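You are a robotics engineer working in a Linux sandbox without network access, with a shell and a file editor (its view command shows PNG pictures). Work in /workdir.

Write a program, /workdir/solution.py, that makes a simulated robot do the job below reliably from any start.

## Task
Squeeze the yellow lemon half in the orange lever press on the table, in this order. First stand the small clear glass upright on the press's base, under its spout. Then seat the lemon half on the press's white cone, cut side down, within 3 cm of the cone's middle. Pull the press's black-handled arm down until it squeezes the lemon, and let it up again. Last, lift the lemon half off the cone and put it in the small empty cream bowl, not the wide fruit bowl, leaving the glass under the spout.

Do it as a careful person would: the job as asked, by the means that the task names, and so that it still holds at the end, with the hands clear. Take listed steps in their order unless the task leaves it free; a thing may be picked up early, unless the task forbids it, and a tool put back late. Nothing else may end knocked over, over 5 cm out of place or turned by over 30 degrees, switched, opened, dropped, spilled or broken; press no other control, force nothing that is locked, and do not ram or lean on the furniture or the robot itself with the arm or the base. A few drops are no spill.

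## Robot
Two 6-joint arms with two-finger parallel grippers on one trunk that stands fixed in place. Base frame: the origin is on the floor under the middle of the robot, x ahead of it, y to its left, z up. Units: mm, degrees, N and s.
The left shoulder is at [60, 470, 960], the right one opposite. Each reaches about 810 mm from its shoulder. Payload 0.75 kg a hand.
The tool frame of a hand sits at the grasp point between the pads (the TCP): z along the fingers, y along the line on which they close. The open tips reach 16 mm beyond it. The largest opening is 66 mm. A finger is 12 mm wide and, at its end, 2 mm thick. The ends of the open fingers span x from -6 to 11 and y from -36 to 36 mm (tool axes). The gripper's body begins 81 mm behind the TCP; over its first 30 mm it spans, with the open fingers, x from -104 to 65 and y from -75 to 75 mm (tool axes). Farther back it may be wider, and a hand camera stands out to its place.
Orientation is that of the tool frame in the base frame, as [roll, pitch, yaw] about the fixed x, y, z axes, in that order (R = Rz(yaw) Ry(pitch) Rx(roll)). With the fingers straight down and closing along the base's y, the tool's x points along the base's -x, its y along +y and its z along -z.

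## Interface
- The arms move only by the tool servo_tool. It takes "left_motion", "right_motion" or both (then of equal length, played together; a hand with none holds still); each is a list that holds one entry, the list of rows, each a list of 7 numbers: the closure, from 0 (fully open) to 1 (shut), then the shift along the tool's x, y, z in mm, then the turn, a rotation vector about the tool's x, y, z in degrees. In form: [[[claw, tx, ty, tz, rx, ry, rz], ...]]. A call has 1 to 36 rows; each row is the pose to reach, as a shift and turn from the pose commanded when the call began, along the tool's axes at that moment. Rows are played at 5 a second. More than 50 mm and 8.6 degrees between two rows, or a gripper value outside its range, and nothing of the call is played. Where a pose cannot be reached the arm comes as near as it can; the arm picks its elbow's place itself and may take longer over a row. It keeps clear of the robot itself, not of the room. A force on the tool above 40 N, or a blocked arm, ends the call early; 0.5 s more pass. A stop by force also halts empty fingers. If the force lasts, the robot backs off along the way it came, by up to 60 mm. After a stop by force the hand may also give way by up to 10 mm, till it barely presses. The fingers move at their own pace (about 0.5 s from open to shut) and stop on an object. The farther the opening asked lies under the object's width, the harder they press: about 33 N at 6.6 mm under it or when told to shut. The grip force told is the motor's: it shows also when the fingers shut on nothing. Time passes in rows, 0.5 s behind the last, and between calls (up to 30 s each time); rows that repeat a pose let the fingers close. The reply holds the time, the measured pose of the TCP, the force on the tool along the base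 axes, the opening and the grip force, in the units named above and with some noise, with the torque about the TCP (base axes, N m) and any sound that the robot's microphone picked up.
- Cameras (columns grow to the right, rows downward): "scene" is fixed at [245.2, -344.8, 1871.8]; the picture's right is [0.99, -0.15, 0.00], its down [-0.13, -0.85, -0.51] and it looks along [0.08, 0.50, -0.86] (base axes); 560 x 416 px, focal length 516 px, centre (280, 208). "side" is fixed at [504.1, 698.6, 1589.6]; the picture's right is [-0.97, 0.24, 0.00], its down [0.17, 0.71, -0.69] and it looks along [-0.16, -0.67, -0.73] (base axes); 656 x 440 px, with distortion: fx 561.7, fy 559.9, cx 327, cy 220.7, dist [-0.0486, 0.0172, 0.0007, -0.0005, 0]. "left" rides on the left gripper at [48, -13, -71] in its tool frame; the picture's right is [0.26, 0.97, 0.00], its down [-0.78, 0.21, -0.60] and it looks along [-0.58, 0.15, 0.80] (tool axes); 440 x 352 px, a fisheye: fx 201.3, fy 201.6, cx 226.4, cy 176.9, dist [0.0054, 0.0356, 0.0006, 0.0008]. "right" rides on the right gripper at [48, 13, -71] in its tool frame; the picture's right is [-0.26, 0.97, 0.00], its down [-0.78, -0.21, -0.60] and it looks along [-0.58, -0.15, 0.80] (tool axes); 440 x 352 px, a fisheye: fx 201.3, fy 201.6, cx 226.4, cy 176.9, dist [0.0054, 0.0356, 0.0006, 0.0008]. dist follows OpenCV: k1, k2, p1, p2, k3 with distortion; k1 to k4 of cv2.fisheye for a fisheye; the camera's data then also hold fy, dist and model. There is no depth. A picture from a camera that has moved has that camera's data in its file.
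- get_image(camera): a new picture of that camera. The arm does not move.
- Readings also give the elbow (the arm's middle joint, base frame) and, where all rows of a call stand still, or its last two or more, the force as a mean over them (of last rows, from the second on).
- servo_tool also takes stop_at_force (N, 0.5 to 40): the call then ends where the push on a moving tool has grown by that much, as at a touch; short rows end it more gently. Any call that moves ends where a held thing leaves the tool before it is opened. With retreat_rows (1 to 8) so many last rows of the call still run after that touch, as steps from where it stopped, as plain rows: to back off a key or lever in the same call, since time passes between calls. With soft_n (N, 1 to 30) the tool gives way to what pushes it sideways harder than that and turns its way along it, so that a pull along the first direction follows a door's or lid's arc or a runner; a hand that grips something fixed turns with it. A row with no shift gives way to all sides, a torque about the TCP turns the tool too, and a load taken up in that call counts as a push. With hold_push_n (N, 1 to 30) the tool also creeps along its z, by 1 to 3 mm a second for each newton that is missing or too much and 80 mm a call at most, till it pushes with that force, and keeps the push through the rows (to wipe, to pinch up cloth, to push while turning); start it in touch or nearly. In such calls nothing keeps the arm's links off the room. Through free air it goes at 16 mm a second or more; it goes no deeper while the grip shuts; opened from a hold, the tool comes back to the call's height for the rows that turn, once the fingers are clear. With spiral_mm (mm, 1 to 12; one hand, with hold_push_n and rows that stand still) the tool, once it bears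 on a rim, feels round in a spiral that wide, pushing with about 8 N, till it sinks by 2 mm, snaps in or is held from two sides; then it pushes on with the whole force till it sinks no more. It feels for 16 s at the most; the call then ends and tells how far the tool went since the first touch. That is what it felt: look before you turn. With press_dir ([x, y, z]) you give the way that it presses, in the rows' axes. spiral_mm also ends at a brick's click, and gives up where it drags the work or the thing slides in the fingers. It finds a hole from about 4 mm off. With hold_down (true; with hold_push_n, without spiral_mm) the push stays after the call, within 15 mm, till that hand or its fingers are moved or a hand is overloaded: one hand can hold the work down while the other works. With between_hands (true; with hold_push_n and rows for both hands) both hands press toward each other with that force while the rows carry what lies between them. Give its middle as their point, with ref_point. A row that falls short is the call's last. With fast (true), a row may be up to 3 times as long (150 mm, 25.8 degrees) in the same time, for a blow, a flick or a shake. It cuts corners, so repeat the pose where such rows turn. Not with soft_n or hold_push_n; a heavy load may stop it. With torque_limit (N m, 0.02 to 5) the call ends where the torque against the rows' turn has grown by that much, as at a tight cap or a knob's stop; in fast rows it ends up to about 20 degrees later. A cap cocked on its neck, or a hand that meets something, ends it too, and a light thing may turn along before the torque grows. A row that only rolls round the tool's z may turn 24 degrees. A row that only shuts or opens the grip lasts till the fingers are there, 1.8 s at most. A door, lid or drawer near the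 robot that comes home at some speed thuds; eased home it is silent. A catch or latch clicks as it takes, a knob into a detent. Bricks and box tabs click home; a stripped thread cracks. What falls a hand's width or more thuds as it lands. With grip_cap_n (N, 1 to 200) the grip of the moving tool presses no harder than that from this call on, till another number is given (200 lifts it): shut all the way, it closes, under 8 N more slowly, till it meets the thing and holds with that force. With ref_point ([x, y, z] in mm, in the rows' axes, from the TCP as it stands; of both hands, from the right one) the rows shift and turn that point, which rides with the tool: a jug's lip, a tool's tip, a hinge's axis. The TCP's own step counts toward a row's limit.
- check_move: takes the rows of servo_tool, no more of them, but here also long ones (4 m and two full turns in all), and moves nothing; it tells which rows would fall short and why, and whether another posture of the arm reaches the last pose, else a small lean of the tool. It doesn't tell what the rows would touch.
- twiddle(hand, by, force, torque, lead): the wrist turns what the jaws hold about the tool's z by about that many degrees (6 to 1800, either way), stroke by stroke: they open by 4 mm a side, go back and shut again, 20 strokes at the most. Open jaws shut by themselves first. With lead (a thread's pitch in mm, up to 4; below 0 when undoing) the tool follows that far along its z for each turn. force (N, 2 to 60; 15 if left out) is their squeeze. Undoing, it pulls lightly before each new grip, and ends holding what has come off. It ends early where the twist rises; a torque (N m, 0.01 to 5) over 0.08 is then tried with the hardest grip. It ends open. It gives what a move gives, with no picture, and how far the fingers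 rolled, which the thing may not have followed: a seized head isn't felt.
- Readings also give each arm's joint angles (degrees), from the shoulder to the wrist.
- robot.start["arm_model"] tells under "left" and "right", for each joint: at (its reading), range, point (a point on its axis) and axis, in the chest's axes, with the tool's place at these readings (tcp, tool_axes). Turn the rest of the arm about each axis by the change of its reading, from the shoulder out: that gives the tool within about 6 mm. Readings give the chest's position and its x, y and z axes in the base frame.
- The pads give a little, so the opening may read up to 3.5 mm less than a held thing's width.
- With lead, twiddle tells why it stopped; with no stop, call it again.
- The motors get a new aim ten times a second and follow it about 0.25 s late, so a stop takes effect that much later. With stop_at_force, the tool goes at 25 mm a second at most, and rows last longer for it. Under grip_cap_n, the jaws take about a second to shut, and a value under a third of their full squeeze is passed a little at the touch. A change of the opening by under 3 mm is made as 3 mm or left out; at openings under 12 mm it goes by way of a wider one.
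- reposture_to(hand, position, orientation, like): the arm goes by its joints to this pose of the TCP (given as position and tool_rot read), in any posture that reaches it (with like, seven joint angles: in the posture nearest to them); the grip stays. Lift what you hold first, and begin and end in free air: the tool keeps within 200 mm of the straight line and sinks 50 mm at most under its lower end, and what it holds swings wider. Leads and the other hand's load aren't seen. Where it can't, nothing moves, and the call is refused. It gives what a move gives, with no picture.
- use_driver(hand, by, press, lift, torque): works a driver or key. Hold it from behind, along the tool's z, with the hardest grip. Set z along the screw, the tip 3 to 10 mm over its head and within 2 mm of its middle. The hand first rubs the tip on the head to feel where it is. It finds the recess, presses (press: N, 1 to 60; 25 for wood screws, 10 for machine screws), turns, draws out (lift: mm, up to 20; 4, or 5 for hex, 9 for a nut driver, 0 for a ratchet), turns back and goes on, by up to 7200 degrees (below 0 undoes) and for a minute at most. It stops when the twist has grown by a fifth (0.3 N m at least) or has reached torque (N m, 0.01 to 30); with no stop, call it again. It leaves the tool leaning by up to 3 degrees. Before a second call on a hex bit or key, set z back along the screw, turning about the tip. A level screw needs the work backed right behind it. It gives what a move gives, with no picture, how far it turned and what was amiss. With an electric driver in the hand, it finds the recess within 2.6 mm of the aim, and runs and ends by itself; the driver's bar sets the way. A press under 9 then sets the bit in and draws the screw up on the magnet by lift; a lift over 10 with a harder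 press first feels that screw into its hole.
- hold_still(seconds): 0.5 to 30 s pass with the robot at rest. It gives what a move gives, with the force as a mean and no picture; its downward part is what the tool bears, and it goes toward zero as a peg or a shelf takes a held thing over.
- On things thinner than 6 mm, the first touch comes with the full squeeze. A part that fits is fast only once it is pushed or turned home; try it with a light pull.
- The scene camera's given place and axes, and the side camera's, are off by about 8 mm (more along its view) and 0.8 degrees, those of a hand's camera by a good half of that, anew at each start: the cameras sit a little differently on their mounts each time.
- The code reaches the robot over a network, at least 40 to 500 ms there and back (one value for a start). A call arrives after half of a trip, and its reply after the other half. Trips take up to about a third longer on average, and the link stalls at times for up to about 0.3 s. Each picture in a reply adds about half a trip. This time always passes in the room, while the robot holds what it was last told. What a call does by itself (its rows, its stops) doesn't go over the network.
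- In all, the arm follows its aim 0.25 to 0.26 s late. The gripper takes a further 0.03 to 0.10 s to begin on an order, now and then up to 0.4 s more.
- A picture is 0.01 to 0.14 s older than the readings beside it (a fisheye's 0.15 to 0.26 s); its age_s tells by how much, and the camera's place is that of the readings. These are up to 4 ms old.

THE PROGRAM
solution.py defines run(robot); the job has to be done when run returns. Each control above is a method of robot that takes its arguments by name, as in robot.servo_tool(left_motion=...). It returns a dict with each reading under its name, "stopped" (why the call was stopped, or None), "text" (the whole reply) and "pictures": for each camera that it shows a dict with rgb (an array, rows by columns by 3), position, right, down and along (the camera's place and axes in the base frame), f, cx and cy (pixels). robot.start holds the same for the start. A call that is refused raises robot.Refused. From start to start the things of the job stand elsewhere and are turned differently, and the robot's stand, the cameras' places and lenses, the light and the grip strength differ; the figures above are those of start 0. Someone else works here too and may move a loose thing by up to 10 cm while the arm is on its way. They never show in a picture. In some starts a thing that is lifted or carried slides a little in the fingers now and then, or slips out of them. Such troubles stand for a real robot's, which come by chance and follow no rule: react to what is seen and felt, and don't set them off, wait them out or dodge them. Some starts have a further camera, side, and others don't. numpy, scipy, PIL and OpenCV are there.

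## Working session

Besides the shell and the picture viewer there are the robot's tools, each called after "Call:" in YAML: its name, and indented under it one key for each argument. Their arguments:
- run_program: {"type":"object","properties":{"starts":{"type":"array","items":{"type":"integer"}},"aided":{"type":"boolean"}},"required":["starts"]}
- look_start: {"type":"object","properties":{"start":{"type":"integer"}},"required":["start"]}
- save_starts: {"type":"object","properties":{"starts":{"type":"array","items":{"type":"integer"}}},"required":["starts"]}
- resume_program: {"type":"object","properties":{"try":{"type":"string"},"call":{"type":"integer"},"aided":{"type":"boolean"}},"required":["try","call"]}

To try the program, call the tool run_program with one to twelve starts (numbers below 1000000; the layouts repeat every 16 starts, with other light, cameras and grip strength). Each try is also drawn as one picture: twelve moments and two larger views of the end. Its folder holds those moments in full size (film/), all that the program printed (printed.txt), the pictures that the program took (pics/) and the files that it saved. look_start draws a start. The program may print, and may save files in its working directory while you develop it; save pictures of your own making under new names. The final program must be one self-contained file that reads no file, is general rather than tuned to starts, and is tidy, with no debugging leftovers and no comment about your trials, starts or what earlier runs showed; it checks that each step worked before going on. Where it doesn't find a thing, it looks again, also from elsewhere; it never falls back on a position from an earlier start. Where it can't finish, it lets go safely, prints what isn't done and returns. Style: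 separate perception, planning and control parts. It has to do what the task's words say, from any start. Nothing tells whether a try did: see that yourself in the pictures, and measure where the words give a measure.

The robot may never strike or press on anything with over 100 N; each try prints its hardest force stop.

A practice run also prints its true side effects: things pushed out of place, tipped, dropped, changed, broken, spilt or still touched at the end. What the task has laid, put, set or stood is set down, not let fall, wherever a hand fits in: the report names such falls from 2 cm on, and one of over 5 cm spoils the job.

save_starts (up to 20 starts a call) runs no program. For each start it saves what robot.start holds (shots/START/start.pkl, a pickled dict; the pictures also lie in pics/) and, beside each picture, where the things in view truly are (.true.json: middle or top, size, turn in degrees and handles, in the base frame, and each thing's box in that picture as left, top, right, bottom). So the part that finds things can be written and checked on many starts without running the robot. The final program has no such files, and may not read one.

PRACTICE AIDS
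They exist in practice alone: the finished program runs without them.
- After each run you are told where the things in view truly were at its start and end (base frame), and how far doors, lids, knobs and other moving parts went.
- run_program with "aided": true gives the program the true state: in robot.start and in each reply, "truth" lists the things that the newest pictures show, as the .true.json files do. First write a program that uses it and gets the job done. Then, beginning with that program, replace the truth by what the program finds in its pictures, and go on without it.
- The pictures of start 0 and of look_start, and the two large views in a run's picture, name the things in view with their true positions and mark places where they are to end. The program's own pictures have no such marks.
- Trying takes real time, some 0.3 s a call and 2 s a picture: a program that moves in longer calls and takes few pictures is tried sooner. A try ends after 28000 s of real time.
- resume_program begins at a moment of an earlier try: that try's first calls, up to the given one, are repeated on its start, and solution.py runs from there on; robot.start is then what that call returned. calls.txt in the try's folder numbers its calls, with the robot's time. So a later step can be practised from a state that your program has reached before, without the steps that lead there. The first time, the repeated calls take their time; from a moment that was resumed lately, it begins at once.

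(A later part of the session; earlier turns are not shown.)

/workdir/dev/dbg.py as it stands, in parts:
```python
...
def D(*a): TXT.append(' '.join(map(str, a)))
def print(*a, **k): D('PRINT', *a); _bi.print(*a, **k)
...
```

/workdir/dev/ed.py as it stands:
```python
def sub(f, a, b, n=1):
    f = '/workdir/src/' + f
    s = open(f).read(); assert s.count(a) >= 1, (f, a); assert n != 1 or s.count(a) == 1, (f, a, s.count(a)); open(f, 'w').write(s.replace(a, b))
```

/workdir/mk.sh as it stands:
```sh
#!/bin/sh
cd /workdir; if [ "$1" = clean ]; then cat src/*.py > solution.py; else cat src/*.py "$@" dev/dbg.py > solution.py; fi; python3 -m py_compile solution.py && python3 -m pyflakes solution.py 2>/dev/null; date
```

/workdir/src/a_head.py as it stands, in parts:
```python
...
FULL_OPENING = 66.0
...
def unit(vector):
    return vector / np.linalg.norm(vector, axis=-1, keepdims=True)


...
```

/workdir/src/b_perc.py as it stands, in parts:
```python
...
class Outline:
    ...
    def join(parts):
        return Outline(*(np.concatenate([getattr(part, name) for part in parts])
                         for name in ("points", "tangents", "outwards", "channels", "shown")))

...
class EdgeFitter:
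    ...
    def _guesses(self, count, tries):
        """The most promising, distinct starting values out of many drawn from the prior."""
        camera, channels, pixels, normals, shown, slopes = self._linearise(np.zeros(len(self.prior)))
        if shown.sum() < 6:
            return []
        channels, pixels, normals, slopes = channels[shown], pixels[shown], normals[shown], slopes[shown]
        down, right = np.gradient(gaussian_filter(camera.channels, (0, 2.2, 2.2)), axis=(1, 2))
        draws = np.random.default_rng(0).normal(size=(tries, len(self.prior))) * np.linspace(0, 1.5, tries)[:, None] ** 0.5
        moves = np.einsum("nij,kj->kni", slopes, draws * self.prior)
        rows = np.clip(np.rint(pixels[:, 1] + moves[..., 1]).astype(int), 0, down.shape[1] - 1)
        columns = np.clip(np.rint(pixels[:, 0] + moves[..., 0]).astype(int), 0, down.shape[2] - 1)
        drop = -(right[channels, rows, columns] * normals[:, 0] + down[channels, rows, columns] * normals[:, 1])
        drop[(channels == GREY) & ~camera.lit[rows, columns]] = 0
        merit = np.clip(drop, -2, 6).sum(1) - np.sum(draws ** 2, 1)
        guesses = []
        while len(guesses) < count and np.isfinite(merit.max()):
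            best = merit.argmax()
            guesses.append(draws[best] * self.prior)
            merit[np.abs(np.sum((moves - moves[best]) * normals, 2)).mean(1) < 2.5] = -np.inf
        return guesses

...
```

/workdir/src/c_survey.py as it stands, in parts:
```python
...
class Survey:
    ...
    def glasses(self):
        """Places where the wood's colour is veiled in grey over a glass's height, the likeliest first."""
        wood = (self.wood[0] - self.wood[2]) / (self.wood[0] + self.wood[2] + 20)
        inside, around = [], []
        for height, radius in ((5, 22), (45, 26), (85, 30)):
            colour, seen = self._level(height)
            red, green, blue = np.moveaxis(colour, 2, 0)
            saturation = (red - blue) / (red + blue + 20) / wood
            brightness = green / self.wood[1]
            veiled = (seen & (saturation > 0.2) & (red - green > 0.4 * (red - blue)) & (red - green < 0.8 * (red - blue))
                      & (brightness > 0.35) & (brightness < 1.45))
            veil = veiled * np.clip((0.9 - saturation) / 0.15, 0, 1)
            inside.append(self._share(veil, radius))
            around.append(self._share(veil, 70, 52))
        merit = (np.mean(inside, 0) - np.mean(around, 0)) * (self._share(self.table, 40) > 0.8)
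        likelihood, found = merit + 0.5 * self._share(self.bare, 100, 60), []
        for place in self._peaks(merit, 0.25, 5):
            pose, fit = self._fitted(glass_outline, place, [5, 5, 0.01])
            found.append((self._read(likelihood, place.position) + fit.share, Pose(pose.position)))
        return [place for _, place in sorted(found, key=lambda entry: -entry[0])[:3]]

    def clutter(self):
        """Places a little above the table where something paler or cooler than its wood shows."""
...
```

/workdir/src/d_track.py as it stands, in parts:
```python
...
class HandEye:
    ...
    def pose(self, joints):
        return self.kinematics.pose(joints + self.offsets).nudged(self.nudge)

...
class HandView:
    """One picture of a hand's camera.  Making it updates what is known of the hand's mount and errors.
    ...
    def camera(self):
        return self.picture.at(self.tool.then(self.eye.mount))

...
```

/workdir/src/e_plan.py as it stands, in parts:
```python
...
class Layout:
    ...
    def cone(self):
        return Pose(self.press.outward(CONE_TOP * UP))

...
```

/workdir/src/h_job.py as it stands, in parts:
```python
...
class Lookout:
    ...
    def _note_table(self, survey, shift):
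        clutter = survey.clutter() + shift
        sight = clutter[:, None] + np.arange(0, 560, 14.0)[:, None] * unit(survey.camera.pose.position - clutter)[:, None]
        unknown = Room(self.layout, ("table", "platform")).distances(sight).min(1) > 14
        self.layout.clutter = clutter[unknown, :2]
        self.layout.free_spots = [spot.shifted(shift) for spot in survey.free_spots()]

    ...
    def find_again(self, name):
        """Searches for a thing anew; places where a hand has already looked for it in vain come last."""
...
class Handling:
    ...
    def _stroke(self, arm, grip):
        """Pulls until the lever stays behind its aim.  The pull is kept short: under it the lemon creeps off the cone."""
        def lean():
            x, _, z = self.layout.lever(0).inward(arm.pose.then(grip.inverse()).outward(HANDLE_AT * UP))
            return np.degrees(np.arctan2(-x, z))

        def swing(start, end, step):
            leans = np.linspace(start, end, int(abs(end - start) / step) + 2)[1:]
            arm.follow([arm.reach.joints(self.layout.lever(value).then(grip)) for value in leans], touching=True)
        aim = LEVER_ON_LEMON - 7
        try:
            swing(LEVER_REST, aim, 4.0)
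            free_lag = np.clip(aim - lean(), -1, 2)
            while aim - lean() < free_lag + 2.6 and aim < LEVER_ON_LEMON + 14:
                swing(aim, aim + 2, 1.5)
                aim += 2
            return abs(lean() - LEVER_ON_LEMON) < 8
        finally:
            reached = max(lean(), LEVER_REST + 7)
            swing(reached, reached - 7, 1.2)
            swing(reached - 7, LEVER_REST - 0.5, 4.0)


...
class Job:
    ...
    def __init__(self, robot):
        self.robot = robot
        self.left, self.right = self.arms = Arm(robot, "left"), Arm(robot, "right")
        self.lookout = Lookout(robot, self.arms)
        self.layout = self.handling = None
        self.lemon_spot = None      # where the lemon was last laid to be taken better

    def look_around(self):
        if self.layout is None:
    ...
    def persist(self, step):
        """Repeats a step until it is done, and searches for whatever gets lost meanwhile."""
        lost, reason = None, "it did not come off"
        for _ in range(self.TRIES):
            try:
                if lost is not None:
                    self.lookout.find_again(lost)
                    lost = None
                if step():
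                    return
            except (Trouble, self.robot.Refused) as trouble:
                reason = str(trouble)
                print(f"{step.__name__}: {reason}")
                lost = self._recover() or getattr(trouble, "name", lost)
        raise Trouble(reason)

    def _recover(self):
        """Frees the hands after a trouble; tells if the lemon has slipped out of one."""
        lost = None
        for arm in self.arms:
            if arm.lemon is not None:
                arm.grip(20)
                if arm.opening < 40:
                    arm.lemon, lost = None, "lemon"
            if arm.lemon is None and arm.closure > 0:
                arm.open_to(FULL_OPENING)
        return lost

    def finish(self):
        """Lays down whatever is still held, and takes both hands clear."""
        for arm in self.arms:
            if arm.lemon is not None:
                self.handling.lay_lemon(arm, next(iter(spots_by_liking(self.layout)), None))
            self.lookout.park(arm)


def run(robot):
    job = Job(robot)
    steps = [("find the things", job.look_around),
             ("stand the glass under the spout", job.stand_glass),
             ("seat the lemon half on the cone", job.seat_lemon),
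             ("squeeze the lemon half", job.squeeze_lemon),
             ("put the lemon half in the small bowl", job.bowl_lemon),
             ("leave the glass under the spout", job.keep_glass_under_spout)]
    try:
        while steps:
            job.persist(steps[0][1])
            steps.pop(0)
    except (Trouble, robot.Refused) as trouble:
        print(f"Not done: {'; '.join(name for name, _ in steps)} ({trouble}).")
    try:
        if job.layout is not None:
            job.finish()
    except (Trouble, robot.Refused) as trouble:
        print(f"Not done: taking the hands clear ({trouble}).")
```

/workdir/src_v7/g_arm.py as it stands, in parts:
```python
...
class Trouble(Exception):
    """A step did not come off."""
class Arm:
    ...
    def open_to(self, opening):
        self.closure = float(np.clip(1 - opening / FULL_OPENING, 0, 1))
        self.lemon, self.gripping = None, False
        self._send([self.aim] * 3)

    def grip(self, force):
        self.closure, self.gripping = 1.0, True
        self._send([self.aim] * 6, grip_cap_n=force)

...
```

```bash
cd /workdir; cp -r src src_v8; cat > dev/lint.py <<'EOF'
import ast,re,sys,collections,glob
text=''.join(open(f).read() for f in sorted(glob.glob('/workdir/src/*.py')))
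for f in sorted(glob.glob('/workdir/src/*.py')):
    for i,l in enumerate(open(f),1):
        if len(l.rstrip('\n'))>120: print('LONG',f[-12:],i,len(l))
        if l.rstrip('\n')!=l.rstrip(): print('TRAIL',f[-12:],i)
t=ast.parse(text)
loads=collections.Counter(); defs=set(); attrs_store=set()
for n in ast.walk(t):
    if isinstance(n,ast.Name):
        if isinstance(n.ctx,ast.Load): loads[n.id]+=1
        else: defs.add(n.id)
    elif isinstance(n,ast.Attribute):
        if isinstance(n.ctx,ast.Load): loads[n.attr]+=1
        else: defs.add(n.attr)
    elif isinstance(n,(ast.FunctionDef,ast.ClassDef)): defs.add(n.name)
    elif isinstance(n,ast.alias): defs.add(n.asname or n.name)
print('unused',sorted(d for d in defs if not loads[d] and not d.startswith('__')))
for fn in ast.walk(t):
    if isinstance(fn,ast.FunctionDef):
        used={n.id for n in ast.walk(fn) if isinstance(n,ast.Name) and isinstance(n.ctx,ast.Load)}
        st={n.id for n in ast.walk(fn) if isinstance(n,ast.Name) and isinstance(n.ctx,ast.Store)}|{a.arg for a in fn.args.args}
        u=st-used-{'_','self'}
        if u: print(fn.name,u)
EOF
python3 dev/lint.py; cat dev/dbg.py | head -120
```

```text
LONG rc/b_perc.py 275 124
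LONG /c_survey.py 120 122
LONG src/h_job.py 44 123
LONG src/h_job.py 385 123
unused ['_', 'run']


# ---------------------------------------------------------------- development only
import pickle, time as _time, traceback as _tb, builtins as _bi
np.set_printoptions(precision=1, suppress=True, linewidth=220)
LOG = []; TXT = []; SPY = []
def D(*a): TXT.append(' '.join(map(str, a)))
def print(*a, **k): D('PRINT', *a); _bi.print(*a, **k)
def _flush():
    pickle.dump(LOG, open('log.pkl', 'wb')); open('dbg.txt', 'w').write('\n'.join(TXT) + '\n')
def _rec(self, f):
    cam, o = self.scene(f.values)
    if LOG: LOG[-1].setdefault('fits', []).append((cam.project(o.points).astype(np.float32), f.shown, f.matched, f.values))
    return f
_solve = EdgeFitter.solve; _refine = EdgeFitter.refine
EdgeFitter.solve = lambda self, *a, **k: _rec(self, _solve(self, *a, **k))
def _refine2(self, v, exact=False):
    f = _refine(self, v, exact)
    if exact and LOG:
        if np.any(v) and LOG[-1].get('fits'): LOG[-1]['coarse'] = LOG[-1]['fits'].pop()
        _rec(self, f)
    return f
EdgeFitter.refine = _refine2
def _cnt():
    f = LOG[-1]['fits'][-1]; return f'{f[2].sum()}/{f[1].sum()}'
class Spy:
    def __init__(s, r): s.r = r; s.start = r.start; s.Refused = r.Refused; s.truth = {}; s.n = 0; s.last = r.start; s._t(r.start); SPY.append(s)
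    def _t(s, rep):
        tr = rep.get('truth'); s.fresh = set()
        for t in (tr['things'] if isinstance(tr, dict) else tr) if tr else []: s.truth[t['name']] = t; s.fresh.add(t['name'])
    def servo_tool(s, **k):
        rep = s.r.servo_tool(**k); s.n += 1; s.last = rep
        h = 'left' if 'left_motion' in k else 'right'
        LOG.append(dict(n=s.n, kind='move', args=k, read={a: b for a, b in rep.items() if a not in ('pictures', 'truth')}))
        extra = ' '.join(l for l in rep['text'].split('\n') if not l.startswith(('left_', 'right_', 'chest', 'clock', 'left joints', 'right joints')))
        who = [f.name for f in _tb.extract_stack() if f.name not in ('_send', 'follow', 'servo_tool')][-2:]
        D(f"  #{s.n} t={rep['clock']} {h[0]} {'.'.join(who)} r{len(k[h+'_motion'][0])} p={rep[h+'_position']} F={rep[h+'_wrist_force']} w={rep[h+'_grip_width']} gf={rep[h+'_grip_force']}", ('STOP ' + str(rep['stopped'])) if rep['stopped'] else '', ('EXTRA ' + extra[:200]) if extra.strip() else '')
        return rep
    def get_image(s, **k):
        rep = s.r.get_image(**k); s.n += 1; s._t(rep)
        LOG.append(dict(n=s.n, kind='pic', cam=k['camera'], pic=rep['pictures'][k['camera']], truth=dict(s.truth), fresh=set(s.fresh), read={a: b for a, b in s.last.items() if a not in ('pictures', 'truth', 'text')}))
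        if k['camera'] not in ('left', 'right'): D(f"  #{s.n} picture {k['camera']}")
        return rep
    def __getattr__(s, a): return getattr(s.r, a)
def _true_press():
    T = SPY[0].truth
    if 'citrus press arm' not in T or 'juice spout stand' not in T: return None
    pv = np.array(T['citrus press arm']['pivot'][:2]); st = np.array(T['juice spout stand']['top'][:2]); u = unit(pv - st)
    return Pose(np.r_[(pv - 82 * u + st + 117 * u) / 2, 745.], turn(azimuth_of(u) * UP))
_N = dict(glass=('juice glass', 45), lemon=('lemon half', 18), bowl=('dessert bowl', 25.7))
def _vs(view, name, p):
    P = _true_press(); n, h = _N[name]; t = SPY[0].truth.get(n)
    if P is None or t is None: return ''
    s = f"| true{'' if n in SPY[0].fresh else '(old)'} {t['centre']} tilt {t['tilt']}"
    if p is not None: s += f" err {P.then(view.press.inverse()).outward(p.outward(h * UP)) - t['centre']}"
    return s
_hv = HandView.__init__
def _hv2(self, eye, picture, opening, press, lemon):
    LOG[-1]['state'] = dict(nudge=eye.nudge.copy(), offsets=eye.offsets.copy(), cov=eye.covariance.copy(), shifts=list(eye.mount_shifts), fixed=eye.fixed_at, opening=opening, press=(press.position, press.axes), given=(eye.given_mount.position, eye.given_mount.axes), lemon=lemon and (lemon.position, lemon.axes))
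    e0 = copy.copy(eye); e0.nudge = eye.nudge.copy()
    _hv(self, eye, picture, opening, press, lemon); T = SPY[0].truth; LOG[-1]['tool'] = (self.tool.position, self.tool.axes)
    D(f"  #{LOG[-1]['n']} view press={self.sees_press} {_cnt()} new={e0.pose(self.joints).nudge_to(self.tool)} tool={self.tool.position}", *([f"G{T['juice glass']['centre']}/{T['juice glass']['tilt']}"] if opening < 15 and 'juice glass' in T else []))
HandView.__init__ = _hv2
_loc = HandView.locate
def _loc2(self, name, place, *a, **k):
    r = _loc(self, name, place, *a, **k)
    D(f"     locate {name} {_cnt()} shift={LOG[-1]['fits'][-1][3]} -> {r and r.position}", _vs(self, name, r)); return r
HandView.locate = _loc2
_lp = HandView.lemon_pose
def _lp2(self, guesses, *a, **k):
    n = len(LOG[-1].get('fits', [])); r = _lp(self, guesses, *a, **k); fw = forward_of(self.tool); lf = np.cross(UP, fw)
    if len(guesses) > 1: LOG[-1]['fits'][n:] = LOG[-1]['fits'][-1:]
    o = ''
    if r is not None:
        d = r.outward(LEMON_MIDDLE) - self.press.outward(CONE_TOP * UP + LEMON_MIDDLE)
        o = f"held {self.tool.inward(r.position)} lean f/l {np.degrees(np.arcsin([r.axes[:,2] @ fw, r.axes[:,2] @ lf]))} vs cone f/l/u {np.array([d @ fw, d @ lf, d[2]])}"
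        LOG[-1]['lemon'] = (r.position, r.axes, fw)
    D(f"     lemon_pose x{len(guesses)} {_cnt()}", o or 'None', _vs(self, 'lemon', r)); return r
HandView.lemon_pose = _lp2
_ct = HandView.cone_top
def _ct2(self):
    r = _ct(self); fw = forward_of(self.tool); d = LOG[-1]['fits'][-1][3]; LOG[-1]['cone'] = r
    D(f"     cone_top {_cnt()} f/l/u {np.array([d @ fw, d @ np.cross(UP, fw), d[2]])}", 'None' if r is None else ''); return r
HandView.cone_top = _ct2
def _wrap_plan(n):
    f = globals()[n]
    def g(*a, **k):
        r = f(*a, **k)
        if sum(x.name == 'g' for x in _tb.extract_stack()) == 1: D(f"PLAN {n} {r.merit:.2f}", *([f"tilt {r.grasp.tilt:.0f} y {r.grasp.tool.position[1]:.0f} az {r.azimuth:.0f}"] if r.grasp else []))
        return r
    globals()[n] = g
for _n in ('plan_glass_pick', 'plan_glass_carry', 'plan_lemon_pick', 'plan_lemon_seat', 'plan_lemon_lay', 'plan_lever'): _wrap_plan(_n)
def _wrap_step(c, n):
    f = getattr(c, n)
    def h(self, *a, **k):
        D('STEP', n, *[x for x in a if isinstance(x, str)]); LOG and LOG[-1].setdefault('steps', []).append(n)
        r = f(self, *a, **k); L = self.layout
        D('END', n, r, *([f'{x} {getattr(L, x) and getattr(L, x).position}' for x in ('press', 'glass', 'lemon', 'bowl')] if L else [])); return r
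    h.__name__ = n; setattr(c, n, h)
for _n in ('look_around', 'stand_glass', 'seat_lemon', 'squeeze_lemon', 'bowl_lemon', '_shift_lemon', 'keep_glass_under_spout'): _wrap_step(Job, _n)
_wrap_step(Lookout, 'find_again'); _wrap_step(Handling, '_stroke')
_run = run
def run(robot):
    try: _run(Spy(robot))
    except Exception: D(_tb.format_exc()); raise
    finally: _flush(); _bi.print('cpu', round(_time.process_time()), 'calls', len(LOG))
```

```bash
cd /workdir/dev; cat > e60.py <<'EOF'
from ed import sub
sub('b_perc.py', '''        draws = np.random.default_rng(0).normal(size=(tries, len(self.prior))) * np.linspace(0, 1.5, tries)[:, None] ** 0.5
''', '''        draws = np.random.default_rng(0).normal(size=(tries, len(self.prior)))
        draws *= np.sqrt(np.linspace(0, 1.5, tries))[:, None]
''')
sub('c_survey.py', '''            veiled = (seen & (saturation > 0.2) & (red - green > 0.4 * (red - blue)) & (red - green < 0.8 * (red - blue))
                      & (brightness > 0.35) & (brightness < 1.45))
''', '''            wooden = (red - green > 0.4 * (red - blue)) & (red - green < 0.8 * (red - blue))
            veiled = seen & wooden & (saturation > 0.2) & (brightness > 0.35) & (brightness < 1.45)
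''')
sub('h_job.py', '''        sight = clutter[:, None] + np.arange(0, 560, 14.0)[:, None] * unit(survey.camera.pose.position - clutter)[:, None]
''', '''        to_camera = unit(survey.camera.pose.position - clutter)
        sight = clutter[:, None] + np.arange(0, 560, 14.0)[:, None] * to_camera[:, None]
''')
sub('h_job.py', '''"""Pulls until the lever stays behind its aim.  The pull is kept short: under it the lemon creeps off the cone."""''',
 '''"""Pulls until the lever stays behind its aim, but briefly: under it the lemon creeps off the cone."""''')
sub('h_job.py', '''        lost, reason = None, "it did not come off"
        for _ in range(self.TRIES):
            try:
                if lost is not None:
                    self.lookout.find_again(lost)
                    lost = None
                if step():
                    return
            except (Trouble, self.robot.Refused) as trouble:
                reason = str(trouble)
                print(f"{step.__name__}: {reason}")
                lost = self._recover() or getattr(trouble, "name", lost)
        raise Trouble(reason)

    def _recover(self):
        """Frees the hands after a trouble; tells if the lemon has slipped out of one."""
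        lost = None
        for arm in self.arms:
            if arm.lemon is not None:
                arm.grip(20)
                if arm.opening < 40:
                    arm.lemon, lost = None, "lemon"
            if arm.lemon is None and arm.closure > 0:
                arm.open_to(FULL_OPENING)
        return lost
''', '''        reason = None
        for _ in range(self.TRIES):
            try:
                if reason is not None:
                    self._recover()
                if step():
                    return
                reason = "it did not come off"
            except (Trouble, self.robot.Refused) as trouble:
                reason = str(trouble)
                print(f"{step.__name__}: {reason}")
                if isinstance(trouble, Lost):
                    self.lost.add(trouble.name)
        raise Trouble(reason)

    def _free_hands(self):
        """Opens each hand that holds nothing, and notes if the lemon has slipped out of one."""
        for arm in self.arms:
            if arm.lemon is not None:
                arm.grip(20)
                if arm.opening < 40:
                    arm.lemon = None
                    self.lost.add("lemon")
                else:
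                    self.lost.discard("lemon")
            if arm.lemon is None and arm.closure > 0:
                arm.open_to(FULL_OPENING)

    def _recover(self):
        self._free_hands()
        for name in ("press", *HandView.SHAPES):
            if name in self.lost:
                self.lookout.find_again(name)
                self.lost.remove(name)
''')
sub('h_job.py', '''        self.lemon_spot = None      # where the lemon was last laid to be taken better
''', '''        self.lemon_spot = None      # where the lemon was last laid to be taken better
        self.lost = set()           # the things that have to be searched for
''')
sub('h_job.py', '''        """Lays down whatever is still held, and takes both hands clear."""
''', '''        """Lays down whatever is still held, and takes both hands clear."""
        self._free_hands()
''')
sub('h_job.py', '''    except (Trouble, robot.Refused) as trouble:
        print(f"Not done: {'; '.join''', '''    except Exception as trouble:        # whatever went wrong, the hands still have to let go
        print(f"Not done: {'; '.join''')
EOF
PYTHONPATH=. python3 e60.py; cd ..; python3 dev/lint.py; grep -n "find_again" src/*.py
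```

```text
unused ['_', 'run']
src/h_job.py:112:    def find_again(self, name):
src/h_job.py:457:        self.lookout.find_again("glass")
src/h_job.py:519:            self.lookout.find_again("lemon")
src/h_job.py:556:                self.lookout.find_again(name)
```

```bash
cd /workdir/dev; cat > e61.py <<'EOF'
from ed import sub
sub('h_job.py', '''        self._free_hands()
        for name in ("press", *HandView.SHAPES):
            if name in self.lost:
                self.lookout.find_again(name)
                self.lost.remove(name)
''', '''        """Frees the hands after a try that failed, and searches for what has been lost."""
        self._free_hands()
        for name in ("press", *HandView.SHAPES):
            if self.layout is not None and (name in self.lost or getattr(self.layout, name) is None):
                self.lookout.find_again(name)
                self.lost.discard(name)
''')
EOF
PYTHONPATH=. python3 e61.py; cd ..; python3 dev/lint.py; ./mk.sh; tail -n 75 src/h_job.py
```

```text
unused ['_', 'run']
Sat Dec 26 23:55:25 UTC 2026
                self._shift_lemon()
                return False
            self.handling.take_lemon(arm, self._planner_for_laying(arm))
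        self.handling.lay_lemon(arm)
        lemons = Survey(arm.look(layout).camera).lemons(BOWL_FLOOR)
        if not any(map(layout.in_bowl, lemons)):
            self.lookout.find_again("lemon")
        return layout.in_bowl(layout.lemon)

    def persist(self, step):
        """Repeats a step until it is done, and searches for whatever gets lost meanwhile."""
        reason = None
        for _ in range(self.TRIES):
            try:
                if reason is not None:
                    self._recover()
                if step():
                    return
                reason = "it did not come off"
            except (Trouble, self.robot.Refused) as trouble:
                reason = str(trouble)
                print(f"{step.__name__}: {reason}")
                if isinstance(trouble, Lost):
                    self.lost.add(trouble.name)
        raise Trouble(reason)

    def _free_hands(self):
        """Opens each hand that holds nothing, and notes if the lemon has slipped out of one."""
        for arm in self.arms:
            if arm.lemon is not None:
                arm.grip(20)
                if arm.opening < 40:
                    arm.lemon = None
                    self.lost.add("lemon")
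                else:
                    self.lost.discard("lemon")
            if arm.lemon is None and arm.closure > 0:
                arm.open_to(FULL_OPENING)

    def _recover(self):
        """Frees the hands after a try that failed, and searches for what has been lost."""
        self._free_hands()
        for name in ("press", *HandView.SHAPES):
            if self.layout is not None and (name in self.lost or getattr(self.layout, name) is None):
                self.lookout.find_again(name)
                self.lost.discard(name)

    def finish(self):
        """Lays down whatever is still held, and takes both hands clear."""
        self._free_hands()
        for arm in self.arms:
            if arm.lemon is not None:
                self.handling.lay_lemon(arm, next(iter(spots_by_liking(self.layout)), None))
            self.lookout.park(arm)


def run(robot):
    job = Job(robot)
    steps = [("find the things", job.look_around),
             ("stand the glass under the spout", job.stand_glass),
             ("seat the lemon half on the cone", job.seat_lemon),
             ("squeeze the lemon half", job.squeeze_lemon),
             ("put the lemon half in the small bowl", job.bowl_lemon),
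             ("leave the glass under the spout", job.keep_glass_under_spout)]
    try:
        while steps:
            job.persist(steps[0][1])
            steps.pop(0)
    except Exception as trouble:        # whatever went wrong, the hands still have to let go
        print(f"Not done: {'; '.join(name for name, _ in steps)} ({trouble}).")
    try:
        if job.layout is not None:
            job.finish()
    except (Trouble, robot.Refused) as trouble:
        print(f"Not done: taking the hands clear ({trouble}).")
```

```bash
cd /workdir; python3 - <<'EOF'
p='dev/dbg.py'; s=open(p).read()
s=s.replace("def print(*a, **k): D('PRINT', *a); _bi.print(*a, **k)","def print(*a, **k):\n    D('PRINT', *a); _bi.print(*a, **k)\n    import sys\n    if sys.exc_info()[0] and not issubclass(sys.exc_info()[0], Trouble): D(_tb.format_exc())")
open(p,'w').write(s)
EOF
./mk.sh; grep -c SABOTAGE solution.py
```

```text
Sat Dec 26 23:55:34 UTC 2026
0
```

Call:
run_program:
  starts: [320,321,322,323,324,325,326,327,328,329,331,335]
  aided: true

```text
start 320: the program ran to its end; ended at 324 s after 150 calls; force stops 0; side effects: none; picture: runs/026_start320/film.png
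truly, at the start (base frame, mm): juice glass middle [418.0, -98.0, 790.0], turned -31.0 degrees; juice spout stand top [373.0, 100.0, 760.0], turned -90.0 degrees; lemon half middle [287.0, -57.0, 763.0], turned -178.0 degrees; citrus press middle [451.0, 100.0, 858.0], turned -90.0 degrees; citrus press arm middle [528.0, 100.0, 1098.0], turned to -0.0 degrees (shut 0.0, open 78.0); dessert bowl middle [402.0, 258.0, 771.0], turned 82.0 degrees; carrot baby food jar lid middle [330.0, 510.0, 808.0], turned -90.0 degrees; carrot baby food jar middle [330.0, 510.0, 778.0], turned -90.0 degrees; toddler spoon middle [330.0, 400.0, 748.0], turned 102.0 degrees; letter block middle [330.0, -290.0, 765.0], turned 90.0 degrees
truly, at the end (base frame, mm): juice glass middle [369.0, 97.0, 806.0], turned -39.0 degrees; juice spout stand top [373.0, 101.0, 760.0], turned -90.0 degrees; lemon half middle [398.0, 260.0, 772.0], turned -17.0 degrees; citrus press middle [451.0, 101.0, 858.0], turned -90.0 degrees; citrus press arm middle [527.0, 100.0, 1098.0], turned to -0.0 degrees (shut 0.0, open 78.0); dessert bowl middle [402.0, 258.0, 771.0], turned 82.0 degrees; carrot baby food jar lid middle [330.0, 510.0, 808.0], turned -90.0 degrees; carrot baby food jar middle [330.0, 510.0, 778.0], turned -90.0 degrees; toddler spoon middle [330.0, 400.0, 748.0], turned 102.0 degrees; letter block middle [330.0, -290.0, 765.0], turned 90.0 degrees
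truly, parts that move: citrus press arm turns from 0 (shut) to 78 (open) degrees: -0 at the start, -0 to 62.8 on the way, -0 at the end; reamer cone slides from 0 (shut) to 4 (open) mm: -0 at the start, -0 to 4 on the way, -0 at the end; nook window sash slides from 0 (shut) to 470 (open) mm: -0 at the start, -0 to -0 on the way, -0 at the end
cpu 68 calls 150

start 321: the program ran to its end; ended at 190 s after 98 calls; force stops 0; side effects: none; picture: runs/026_start321/film.png
truly, at the start (base frame, mm): juice glass middle [481.0, 16.0, 790.0], turned -41.0 degrees; juice spout stand top [423.0, 150.0, 760.0], turned -90.0 degrees; lemon half middle [307.0, -32.0, 763.0], turned -4.0 degrees; citrus press middle [501.0, 150.0, 858.0], turned -90.0 degrees; citrus press arm middle [578.0, 150.0, 1098.0], turned to -0.0 degrees (shut 0.0, open 78.0); dessert bowl middle [385.0, 321.0, 771.0], turned -103.0 degrees; carrot baby food jar lid middle [380.0, 560.0, 808.0], turned -90.0 degrees; carrot baby food jar middle [380.0, 560.0, 778.0], turned -90.0 degrees; toddler spoon middle [380.0, 450.0, 748.0], turned 102.0 degrees
truly, at the end (base frame, mm): juice glass middle [415.0, 146.0, 806.0], turned -46.0 degrees; juice spout stand top [423.0, 150.0, 760.0], turned -90.0 degrees; lemon half middle [383.0, 322.0, 771.0], turned 45.0 degrees; citrus press middle [501.0, 150.0, 858.0], turned -90.0 degrees; citrus press arm middle [578.0, 150.0, 1098.0], turned to -0.0 degrees (shut 0.0, open 78.0); dessert bowl middle [385.0, 321.0, 771.0], turned -103.0 degrees; carrot baby food jar lid middle [380.0, 560.0, 808.0], turned -90.0 degrees; carrot baby food jar middle [380.0, 560.0, 778.0], turned -90.0 degrees; toddler spoon middle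 [380.0, 450.0, 748.0], turned 102.0 degrees
truly, parts that move: citrus press arm turns from 0 (shut) to 78 (open) degrees: -0 at the start, -0 to 63.2 on the way, -0 at the end; reamer cone slides from 0 (shut) to 4 (open) mm: -0 at the start, -0 to 4 on the way, -0 at the end; left table drawer slides from 0 (shut) to 260 (open) mm: 0 at the start, 0 to 0 on the way, 0 at the end; nook window sash slides from 0 (shut) to 470 (open) mm: -0 at the start, -0 to -0 on the way, -0 at the end
cpu 29 calls 98

start 322: the program ran to its end; ended at 194 s after 96 calls; force stops 0; side effects: none; picture: runs/026_start322/film.png
truly, at the start (base frame, mm): juice glass middle [482.0, -9.0, 790.0], turned -99.0 degrees; juice spout stand top [486.0, 142.0, 760.0], turned -86.0 degrees; lemon half middle [293.0, 13.0, 763.0], turned 100.0 degrees; citrus press middle [564.0, 148.0, 858.0], turned -86.0 degrees; citrus press arm middle [641.0, 153.0, 1098.0], turned to -0.0 degrees (shut 0.0, open 78.0); dessert bowl middle [411.0, 324.0, 771.0], turned 29.0 degrees; carrot baby food jar lid middle [380.0, 560.0, 808.0], turned -90.0 degrees; carrot baby food jar middle [380.0, 560.0, 778.0], turned -90.0 degrees; toddler spoon middle [380.0, 450.0, 748.0], turned 102.0 degrees
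truly, at the end (base frame, mm): juice glass middle [479.0, 143.0, 806.0], turned -105.0 degrees; juice spout stand top [486.0, 142.0, 760.0], turned -86.0 degrees; lemon half middle [410.0, 325.0, 771.0], turned 174.0 degrees; citrus press middle [564.0, 148.0, 858.0], turned -86.0 degrees; citrus press arm middle [640.0, 153.0, 1098.0], turned to -0.0 degrees (shut 0.0, open 78.0); dessert bowl middle [411.0, 324.0, 771.0], turned 29.0 degrees; carrot baby food jar lid middle [380.0, 560.0, 808.0], turned -90.0 degrees; carrot baby food jar middle [380.0, 560.0, 778.0], turned -90.0 degrees; toddler spoon middle [380.0, 450.0, 748.0], turned 102.0 degrees
truly, parts that move: citrus press arm turns from 0 (shut) to 78 (open) degrees: -0 at the start, -0 to 62.9 on the way, -0 at the end; reamer cone slides from 0 (shut) to 4 (open) mm: -0 at the start, -0 to 4 on the way, -0 at the end; nook window sash slides from 0 (shut) to 470 (open) mm: -0 at the start, -0 to -0 on the way, -0 at the end
cpu 32 calls 96

start 323: the program ran to its end; ended at 227 s after 110 calls; force stops 0; side effects: none; picture: runs/026_start323/film.png
truly, at the start (base frame, mm): juice glass middle [430.0, 1.0, 790.0], turned 94.0 degrees; juice spout stand top [440.0, 128.0, 760.0], turned -92.0 degrees; lemon half middle [291.0, 23.0, 763.0], turned 55.0 degrees; citrus press middle [518.0, 126.0, 858.0], turned -92.0 degrees; citrus press arm middle [595.0, 123.0, 1098.0], turned to -0.0 degrees (shut 0.0, open 78.0); dessert bowl middle [376.0, 316.0, 771.0], turned -19.0 degrees; carrot baby food jar lid middle [380.0, 560.0, 808.0], turned -90.0 degrees; carrot baby food jar middle [380.0, 560.0, 778.0], turned -90.0 degrees; toddler spoon middle [380.0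, 450.0, 748.0], turned 102.0 degrees
truly, at the end (base frame, mm): juice glass middle [435.0, 125.0, 806.0], turned 92.0 degrees; juice spout stand top [440.0, 129.0, 760.0], turned -92.0 degrees; lemon half middle [373.0, 321.0, 773.0], turned 115.0 degrees; citrus press middle [518.0, 126.0, 858.0], turned -92.0 degrees; citrus press arm middle [595.0, 123.0, 1098.0], turned to -0.0 degrees (shut 0.0, open 78.0); dessert bowl middle [376.0, 316.0, 771.0], turned -19.0 degrees; carrot baby food jar lid middle [380.0, 560.0, 808.0], turned -90.0 degrees; carrot baby food jar middle [380.0, 560.0, 778.0], turned -90.0 degrees; toddler spoon middle [380.0, 450.0, 748.0], turned 102.0 degrees
truly, parts that move: citrus press arm turns from 0 (shut) to 78 (open) degrees: -0 at the start, -0 to 62.9 on the way, -0 at the end; reamer cone slides from 0 (shut) to 4 (open) mm: -0 at the start, -0 to 4 on the way, -0 at the end; nook window sash slides from 0 (shut) to 470 (open) mm: -0 at the start, -0 to -0 on the way, -0 at the end
cpu 34 calls 110

start 324: the program ran to its end; ended at 192 s after 102 calls; force stops 0; side effects: none; picture: runs/026_start324/film.png
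truly, at the start (base frame, mm): juice glass middle [420.0, -39.0, 790.0], turned 37.0 degrees; juice spout stand top [411.0, 109.0, 760.0], turned -93.0 degrees; lemon half middle [316.0, -77.0, 763.0], turned 99.0 degrees; citrus press middle [489.0, 106.0, 858.0], turned -93.0 degrees; citrus press arm middle [566.0, 102.0, 1098.0], turned to -0.0 degrees (shut 0.0, open 78.0); dessert bowl middle [333.0, 269.0, 771.0], turned -102.0 degrees; carrot baby food jar lid middle [330.0, 510.0, 808.0], turned -90.0 degrees; carrot baby food jar middle [330.0, 510.0, 778.0], turned -90.0 degrees; toddler spoon middle [330.0, 400.0, 748.0], turned 102.0 degrees; letter block middle [330.0, -290.0, 765.0], turned 90.0 degrees
truly, at the end (base frame, mm): juice glass middle [413.0, 99.0, 806.0], turned 4.0 degrees; juice spout stand top [411.0, 109.0, 760.0], turned -93.0 degrees; lemon half middle [331.0, 274.0, 772.0], turned 70.0 degrees; citrus press middle [489.0, 106.0, 858.0], turned -93.0 degrees; citrus press arm middle [566.0, 102.0, 1098.0], turned to -0.0 degrees (shut 0.0, open 78.0); dessert bowl middle [333.0, 269.0, 771.0], turned -102.0 degrees; carrot baby food jar lid middle [330.0, 510.0, 808.0], turned -90.0 degrees; carrot baby food jar middle [330.0, 510.0, 778.0], turned -90.0 degrees; toddler spoon middle [330.0, 400.0, 748.0], turned 102.0 degrees; letter block middle [330.0, -290.0, 765.0], turned 90.0 degrees
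truly, parts that move: citrus press arm turns from 0 (shut) to 78 (open) degrees: -0 at the start, -0 to 62.9 on the way, -0 at the end; reamer cone slides from 0 (shut) to 4 (open) mm: -0 at the start, -0 to 4 on the way, -0 at the end; left table drawer slides from 0 (shut) to 260 (open) mm: 0 at the start, 0 to 0 on the way, 0 at the end; right table drawer slides from 0 (shut) to 260 (open) mm: 0 at the start, 0 to 0 on the way, 0 at the end; nook window sash slides from 0 (shut) to 470 (open) mm: -0 at the start, -0 to -0 on the way, -0 at the end
cpu 31 calls 102

start 325: the program ran to its end; ended at 225 s after 106 calls; force stops 0; side effects: none; picture: runs/026_start325/film.png
truly, at the start (base frame, mm): juice glass middle [463.0, -63.0, 790.0], turned -57.0 degrees; juice spout stand top [423.0, 100.0, 760.0], turned -90.0 degrees; lemon half middle [284.0, -184.0, 763.0], turned -98.0 degrees; citrus press middle [501.0, 100.0, 858.0], turned -90.0 degrees; citrus press arm middle [578.0, 100.0, 1098.0], turned to -0.0 degrees (shut 0.0, open 78.0); dessert bowl middle [450.0, 264.0, 771.0], turned -163.0 degrees; carrot baby food jar lid middle [380.0, 510.0, 808.0], turned -90.0 degrees; carrot baby food jar middle [380.0, 510.0, 778.0], turned -90.0 degrees; toddler spoon middle [380.0, 400.0, 748.0], turned 102.0 degrees; letter block middle [380.0, -290.0, 765.0], turned 90.0 degrees
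truly, at the end (base frame, mm): juice glass middle [418.0, 97.0, 806.0], turned -77.0 degrees; juice spout stand top [423.0, 100.0, 760.0], turned -90.0 degrees; lemon half middle [445.0, 266.0, 773.0], turned -31.0 degrees; citrus press middle [501.0, 100.0, 858.0], turned -90.0 degrees; citrus press arm middle [578.0, 100.0, 1098.0], turned to -0.0 degrees (shut 0.0, open 78.0); dessert bowl middle [450.0, 264.0, 771.0], turned -163.0 degrees; carrot baby food jar lid middle [380.0, 510.0, 808.0], turned -90.0 degrees; carrot baby food jar middle [380.0, 510.0, 778.0], turned -90.0 degrees; toddler spoon middle [380.0, 400.0, 748.0], turned 102.0 degrees; letter block middle [380.0, -290.0, 765.0], turned 90.0 degrees
truly, parts that move: citrus press arm turns from 0 (shut) to 78 (open) degrees: -0 at the start, -0 to 62.7 on the way, -0 at the end; reamer cone slides from 0 (shut) to 4 (open) mm: -0 at the start, -0 to 4 on the way, -0 at the end; left table drawer slides from 0 (shut) to 260 (open) mm: 0 at the start, 0 to 0 on the way, 0 at the end; nook window sash slides from 0 (shut) to 470 (open) mm: -0 at the start, -0 to -0 on the way, -0 at the end
stand_glass: the glass is not where it was
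cpu 42 calls 106

start 326: the program ran to its end; ended at 222 s after 102 calls; force stops 0; side effects: none; picture: runs/026_start326/film.png
truly, at the start (base frame, mm): juice glass middle [480.0, -183.0, 790.0], turned 31.0 degrees; juice spout stand top [396.0, 58.0, 760.0], turned -91.0 degrees; lemon half middle [295.0, -183.0, 763.0], turned 95.0 degrees; citrus press middle [474.0, 56.0, 858.0], turned -91.0 degrees; citrus press arm middle [551.0, 55.0, 1098.0], turned to -0.0 degrees (shut 0.0, open 78.0); dessert bowl middle [388.0, 234.0, 771.0], turned 89.0 degrees; carrot baby food jar lid middle [380.0, 460.0, 808.0], turned -90.0 degrees; carrot baby food jar middle [380.0, 460.0, 778.0], turned -90.0 degrees; letter block middle [380.0, -340.0, 765.0], turned 90.0 degrees; toddler spoon middle [380.0, 350.0, 748.0], turned 102.0 degrees
truly, at the end (base frame, mm): juice glass middle [393.0, 56.0, 806.0], turned 30.0 degrees; juice spout stand top [396.0, 58.0, 760.0], turned -91.0 degrees; lemon half middle [385.0, 239.0, 773.0], turned 118.0 degrees; citrus press middle [474.0, 56.0, 858.0], turned -91.0 degrees; citrus press arm middle [551.0, 55.0, 1098.0], turned to -0.0 degrees (shut 0.0, open 78.0); dessert bowl middle [388.0, 234.0, 771.0], turned 89.0 degrees; carrot baby food jar lid middle [380.0, 460.0, 808.0], turned -90.0 degrees; carrot baby food jar middle [380.0, 460.0, 778.0], turned -90.0 degrees; letter block middle [380.0, -340.0, 765.0], turned 90.0 degrees; toddler spoon middle [380.0, 350.0, 748.0], turned 102.0 degrees
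truly, parts that move: citrus press arm turns from 0 (shut) to 78 (open) degrees: -0 at the start, -0 to 62.8 on the way, -0 at the end; reamer cone slides from 0 (shut) to 4 (open) mm: -0 at the start, -0 to 4 on the way, -0 at the end; left table drawer slides from 0 (shut) to 260 (open) mm: 0 at the start, 0 to 0 on the way, 0 at the end; right table drawer slides from 0 (shut) to 260 (open) mm: 0 at the start, 0 to 0 on the way, 0 at the end; nook window sash slides from 0 (shut) to 470 (open) mm: -0 at the start, -0 to -0 on the way, -0 at the end
cpu 25 calls 102

start 327: the program ran to its end; ended at 272 s after 118 calls; force stops 0; side effects: none; picture: runs/026_start327/film.png
truly, at the start (base frame, mm): juice glass middle [408.0, 29.0, 790.0], turned -110.0 degrees; juice spout stand top [373.0, 200.0, 760.0], turned -90.0 degrees; lemon half middle [295.0, 44.0, 763.0], turned 69.0 degrees; citrus press middle [451.0, 200.0, 858.0], turned -90.0 degrees; citrus press arm middle [528.0, 200.0, 1098.0], turned to -0.0 degrees (shut 0.0, open 78.0); dessert bowl middle [339.0, 364.0, 771.0], turned 76.0 degrees; carrot baby food jar lid middle [330.0, 610.0, 808.0], turned -90.0 degrees; reamer cone middle [490.0, 200.0, 914.0], slid to -0.0 (shut 0.0, open 4.0); toddler spoon middle [330.0, 500.0, 748.0], turned 102.0 degrees; carrot baby food jar middle [330.0, 610.0, 778.0], turned -90.0 degrees
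truly, at the end (base frame, mm): juice glass middle [376.0, 194.0, 806.0], turned -131.0 degrees; juice spout stand top [373.0, 200.0, 760.0], turned -90.0 degrees; lemon half middle [334.0, 367.0, 773.0], turned -159.0 degrees; citrus press middle [451.0, 200.0, 858.0], turned -90.0 degrees; citrus press arm middle [528.0, 200.0, 1098.0], turned to -0.0 degrees (shut 0.0, open 78.0); dessert bowl middle [339.0, 364.0, 771.0], turned 76.0 degrees; carrot baby food jar lid middle [330.0, 610.0, 808.0], turned -90.0 degrees; reamer cone middle [490.0, 200.0, 914.0], slid to -0.0 (shut 0.0, open 4.0); toddler spoon middle [330.0, 500.0, 748.0], turned 102.0 degrees; carrot baby food jar middle [330.0, 610.0, 778.0], turned -90.0 degrees
truly, parts that move: citrus press arm turns from 0 (shut) to 78 (open) degrees: -0 at the start, -0 to 63 on the way, -0 at the end; reamer cone slides from 0 (shut) to 4 (open) mm: -0 at the start, -0 to 4 on the way, -0 at the end; left table drawer slides from 0 (shut) to 260 (open) mm: 0 at the start, 0 to 0 on the way, 0 at the end; nook window sash slides from 0 (shut) to 470 (open) mm: -0 at the start, -0 to -0 on the way, -0 at the end
stand_glass: the glass lies otherwise than planned
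cpu 57 calls 118

start 328: the program ran to its end; ended at 209 s after 100 calls; force stops 0; side effects: none; picture: runs/026_start328/film.png
truly, at the start (base frame, mm): juice glass middle [441.0, -23.0, 790.0], turned -22.0 degrees; juice spout stand top [423.0, 150.0, 760.0], turned -90.0 degrees; lemon half middle [339.0, -33.0, 763.0], turned -77.0 degrees; citrus press middle [501.0, 150.0, 858.0], turned -90.0 degrees; citrus press arm middle [578.0, 150.0, 1098.0], turned to -0.0 degrees (shut 0.0, open 78.0); dessert bowl middle [440.0, 315.0, 771.0], turned -70.0 degrees; carrot baby food jar lid middle [380.0, 560.0, 808.0], turned -90.0 degrees; carrot baby food jar middle [380.0, 560.0, 778.0], turned -90.0 degrees; toddler spoon middle [380.0, 450.0, 748.0], turned 102.0 degrees
truly, at the end (base frame, mm): juice glass middle [424.0, 140.0, 806.0], turned -44.0 degrees; juice spout stand top [423.0, 150.0, 760.0], turned -90.0 degrees; lemon half middle [435.0, 318.0, 773.0], turned -134.0 degrees; citrus press middle [501.0, 150.0, 858.0], turned -90.0 degrees; citrus press arm middle [578.0, 150.0, 1098.0], turned to -0.0 degrees (shut 0.0, open 78.0); dessert bowl middle [440.0, 315.0, 771.0], turned -70.0 degrees; carrot baby food jar lid middle [380.0, 560.0, 808.0], turned -90.0 degrees; carrot baby food jar middle [380.0, 560.0, 778.0], turned -90.0 degrees; toddler spoon middle [380.0, 450.0, 748.0], turned 102.0 degrees
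truly, parts that move: citrus press arm turns from 0 (shut) to 78 (open) degrees: -0 at the start, -0 to 62.8 on the way, -0 at the end; reamer cone slides from 0 (shut) to 4 (open) mm: -0 at the start, -0 to 4 on the way, -0 at the end; right table drawer slides from 0 (shut) to 260 (open) mm: 0 at the start, 0 to 0 on the way, 0 at the end; left table drawer slides from 0 (shut) to 260 (open) mm: 0 at the start, 0 to 0 on the way, 0 at the end; nook window sash slides from 0 (shut) to 470 (open) mm: -0 at the start, -0 to -0 on the way, -0 at the end
seat_lemon: the lemon lies otherwise than planned
cpu 36 calls 100

start 329: the program ran to its end; ended at 233 s after 102 calls; force stops 0; side effects: none; picture: runs/026_start329/film.png
truly, at the start (base frame, mm): juice glass middle [473.0, -101.0, 790.0], turned 103.0 degrees; juice spout stand top [423.0, 100.0, 760.0], turned -90.0 degrees; lemon half middle [313.0, 24.0, 763.0], turned -117.0 degrees; citrus press middle [501.0, 100.0, 858.0], turned -90.0 degrees; citrus press arm middle [578.0, 100.0, 1098.0], turned to -0.0 degrees (shut 0.0, open 78.0); dessert bowl middle [333.0, 290.0, 771.0], turned -86.0 degrees; carrot baby food jar lid middle [380.0, 510.0, 808.0], turned -90.0 degrees; carrot baby food jar middle [380.0, 510.0, 778.0], turned -90.0 degrees; toddler spoon middle [380.0, 400.0, 748.0], turned 102.0 degrees; letter block middle [380.0, -290.0, 765.0], turned 90.0 degrees
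truly, at the end (base frame, mm): juice glass middle [427.0, 102.0, 806.0], turned 144.0 degrees; juice spout stand top [423.0, 100.0, 760.0], turned -90.0 degrees; lemon half middle [329.0, 295.0, 773.0], turned -105.0 degrees; citrus press middle [501.0, 100.0, 858.0], turned -90.0 degrees; citrus press arm middle [578.0, 100.0, 1098.0], turned to -0.0 degrees (shut 0.0, open 78.0); dessert bowl middle [333.0, 290.0, 771.0], turned -86.0 degrees; carrot baby food jar lid middle [380.0, 510.0, 808.0], turned -90.0 degrees; carrot baby food jar middle [380.0, 510.0, 778.0], turned -90.0 degrees; toddler spoon middle [380.0, 400.0, 748.0], turned 102.0 degrees; letter block middle [380.0, -290.0, 765.0], turned 90.0 degrees
truly, parts that move: citrus press arm turns from 0 (shut) to 78 (open) degrees: -0 at the start, -0 to 62.9 on the way, -0 at the end; reamer cone slides from 0 (shut) to 4 (open) mm: -0 at the start, -0 to 4 on the way, -0 at the end; left table drawer slides from 0 (shut) to 260 (open) mm: 0 at the start, 0 to 0 on the way, 0 at the end; right table drawer slides from 0 (shut) to 260 (open) mm: 0 at the start, 0 to 0 on the way, 0 at the end; nook window sash slides from 0 (shut) to 470 (open) mm: -0 at the start, -0 to -0 on the way, -0 at the end
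cpu 24 calls 102

start 331: the program ran to its end; ended at 145 s after 54 calls; force stops 0; side effects: lemon half was dragged, not carried; picture: runs/026_start331/film.png
truly, at the start (base frame, mm): juice glass middle [487.0, -121.0, 790.0], turned -175.0 degrees; juice spout stand top [423.0, 100.0, 760.0], turned -90.0 degrees; lemon half middle [417.0, -28.0, 763.0], turned -17.0 degrees; citrus press middle [501.0, 100.0, 858.0], turned -90.0 degrees; citrus press arm middle [578.0, 100.0, 1098.0], turned to -0.0 degrees (shut 0.0, open 78.0); dessert bowl middle [464.0, 261.0, 771.0], turned 75.0 degrees; carrot baby food jar lid middle [380.0, 510.0, 808.0], turned -90.0 degrees; carrot baby food jar middle [380.0, 510.0, 778.0], turned -90.0 degrees; toddler spoon middle [380.0, 400.0, 748.0], turned 102.0 degrees; letter block middle [380.0, -290.0, 765.0], turned 90.0 degrees
truly, at the end (base frame, mm): juice glass middle [418.0, 94.0, 806.0], turned -167.0 degrees; juice spout stand top [423.0, 100.0, 760.0], turned -90.0 degrees; lemon half middle [328.0, -57.0, 763.0], turned -15.0 degrees; citrus press middle [501.0, 100.0, 858.0], turned -90.0 degrees; citrus press arm middle [578.0, 100.0, 1098.0], turned to -0.0 degrees (shut 0.0, open 78.0); dessert bowl middle [464.0, 261.0, 771.0], turned 75.0 degrees; carrot baby food jar lid middle [380.0, 510.0, 808.0], turned -90.0 degrees; carrot baby food jar middle [380.0, 510.0, 778.0], turned -90.0 degrees; toddler spoon middle [380.0, 400.0, 748.0], turned 102.0 degrees; letter block middle [380.0, -290.0, 765.0], turned 90.0 degrees
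truly, parts that move: citrus press arm turns from 0 (shut) to 78 (open) degrees: -0 at the start, -0 to -0 on the way, -0 at the end; reamer cone slides from 0 (shut) to 4 (open) mm: -0 at the start, -0 to -0 on the way, -0 at the end; left table drawer slides from 0 (shut) to 260 (open) mm: 0 at the start, 0 to 0 on the way, 0 at the end; right table drawer slides from 0 (shut) to 260 (open) mm: 0 at the start, 0 to 0 on the way, 0 at the end
seat_lemon: the lemon lies otherwise than planned
seat_lemon: the left hand cannot get at the lemon
seat_lemon: the left hand cannot get at the lemon
seat_lemon: the left hand cannot get at the lemon
seat_lemon: the left hand cannot get at the lemon
seat_lemon: the left hand cannot get at the lemon
seat_lemon: the left hand cannot get at the lemon
seat_lemon: the left hand cannot get at the lemon
seat_lemon: the left hand cannot get at the lemon
seat_lemon: the left hand cannot get at the lemon
seat_lemon: the left hand cannot get at the lemon
seat_lemon: the left hand cannot get at the lemon
Not done: seat the lemon half on the cone; squeeze the lemon half; put the lemon half in the small bowl; leave the glass under the spout (the left hand cannot get at the lemon).
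cpu 97 calls 54

start 335: the program ran to its end; ended at 193 s after 98 calls; force stops 0; side effects: none; picture: runs/026_start335/film.png
truly, at the start (base frame, mm): juice glass middle [487.0, -65.0, 790.0], turned 1.0 degrees; juice spout stand top [423.0, 150.0, 760.0], turned -90.0 degrees; lemon half middle [291.0, 87.0, 763.0], turned 125.0 degrees; citrus press middle [501.0, 150.0, 858.0], turned -90.0 degrees; citrus press arm middle [578.0, 150.0, 1098.0], turned to -0.0 degrees (shut 0.0, open 78.0); dessert bowl middle [360.0, 308.0, 771.0], turned -79.0 degrees; carrot baby food jar lid middle [380.0, 560.0, 808.0], turned -90.0 degrees; carrot baby food jar middle [380.0, 560.0, 778.0], turned -90.0 degrees; toddler spoon middle [380.0, 450.0, 748.0], turned 102.0 degrees
truly, at the end (base frame, mm): juice glass middle [419.0, 149.0, 806.0], turned 11.0 degrees; juice spout stand top [423.0, 150.0, 760.0], turned -90.0 degrees; lemon half middle [354.0, 310.0, 773.0], turned 166.0 degrees; citrus press middle [501.0, 150.0, 858.0], turned -90.0 degrees; citrus press arm middle [578.0, 150.0, 1098.0], turned to -0.0 degrees (shut 0.0, open 78.0); dessert bowl middle [360.0, 308.0, 771.0], turned -79.0 degrees; carrot baby food jar lid middle [380.0, 560.0, 808.0], turned -90.0 degrees; carrot baby food jar middle [380.0, 560.0, 778.0], turned -90.0 degrees; toddler spoon middle [380.0, 450.0, 748.0], turned 102.0 degrees
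truly, parts that move: citrus press arm turns from 0 (shut) to 78 (open) degrees: -0 at the start, -0 to 62.8 on the way, -0 at the end; reamer cone slides from 0 (shut) to 4 (open) mm: -0 at the start, -0 to 4 on the way, -0 at the end; left table drawer slides from 0 (shut) to 260 (open) mm: 0 at the start, 0 to 0 on the way, 0 at the end; nook window sash slides from 0 (shut) to 470 (open) mm: -0 at the start, -0 to -0 on the way, -0 at the end; right table drawer slides from 0 (shut) to 260 (open) mm: 0 at the start, 0 to 0 on the way, 0 at the end
cpu 29 calls 98
```

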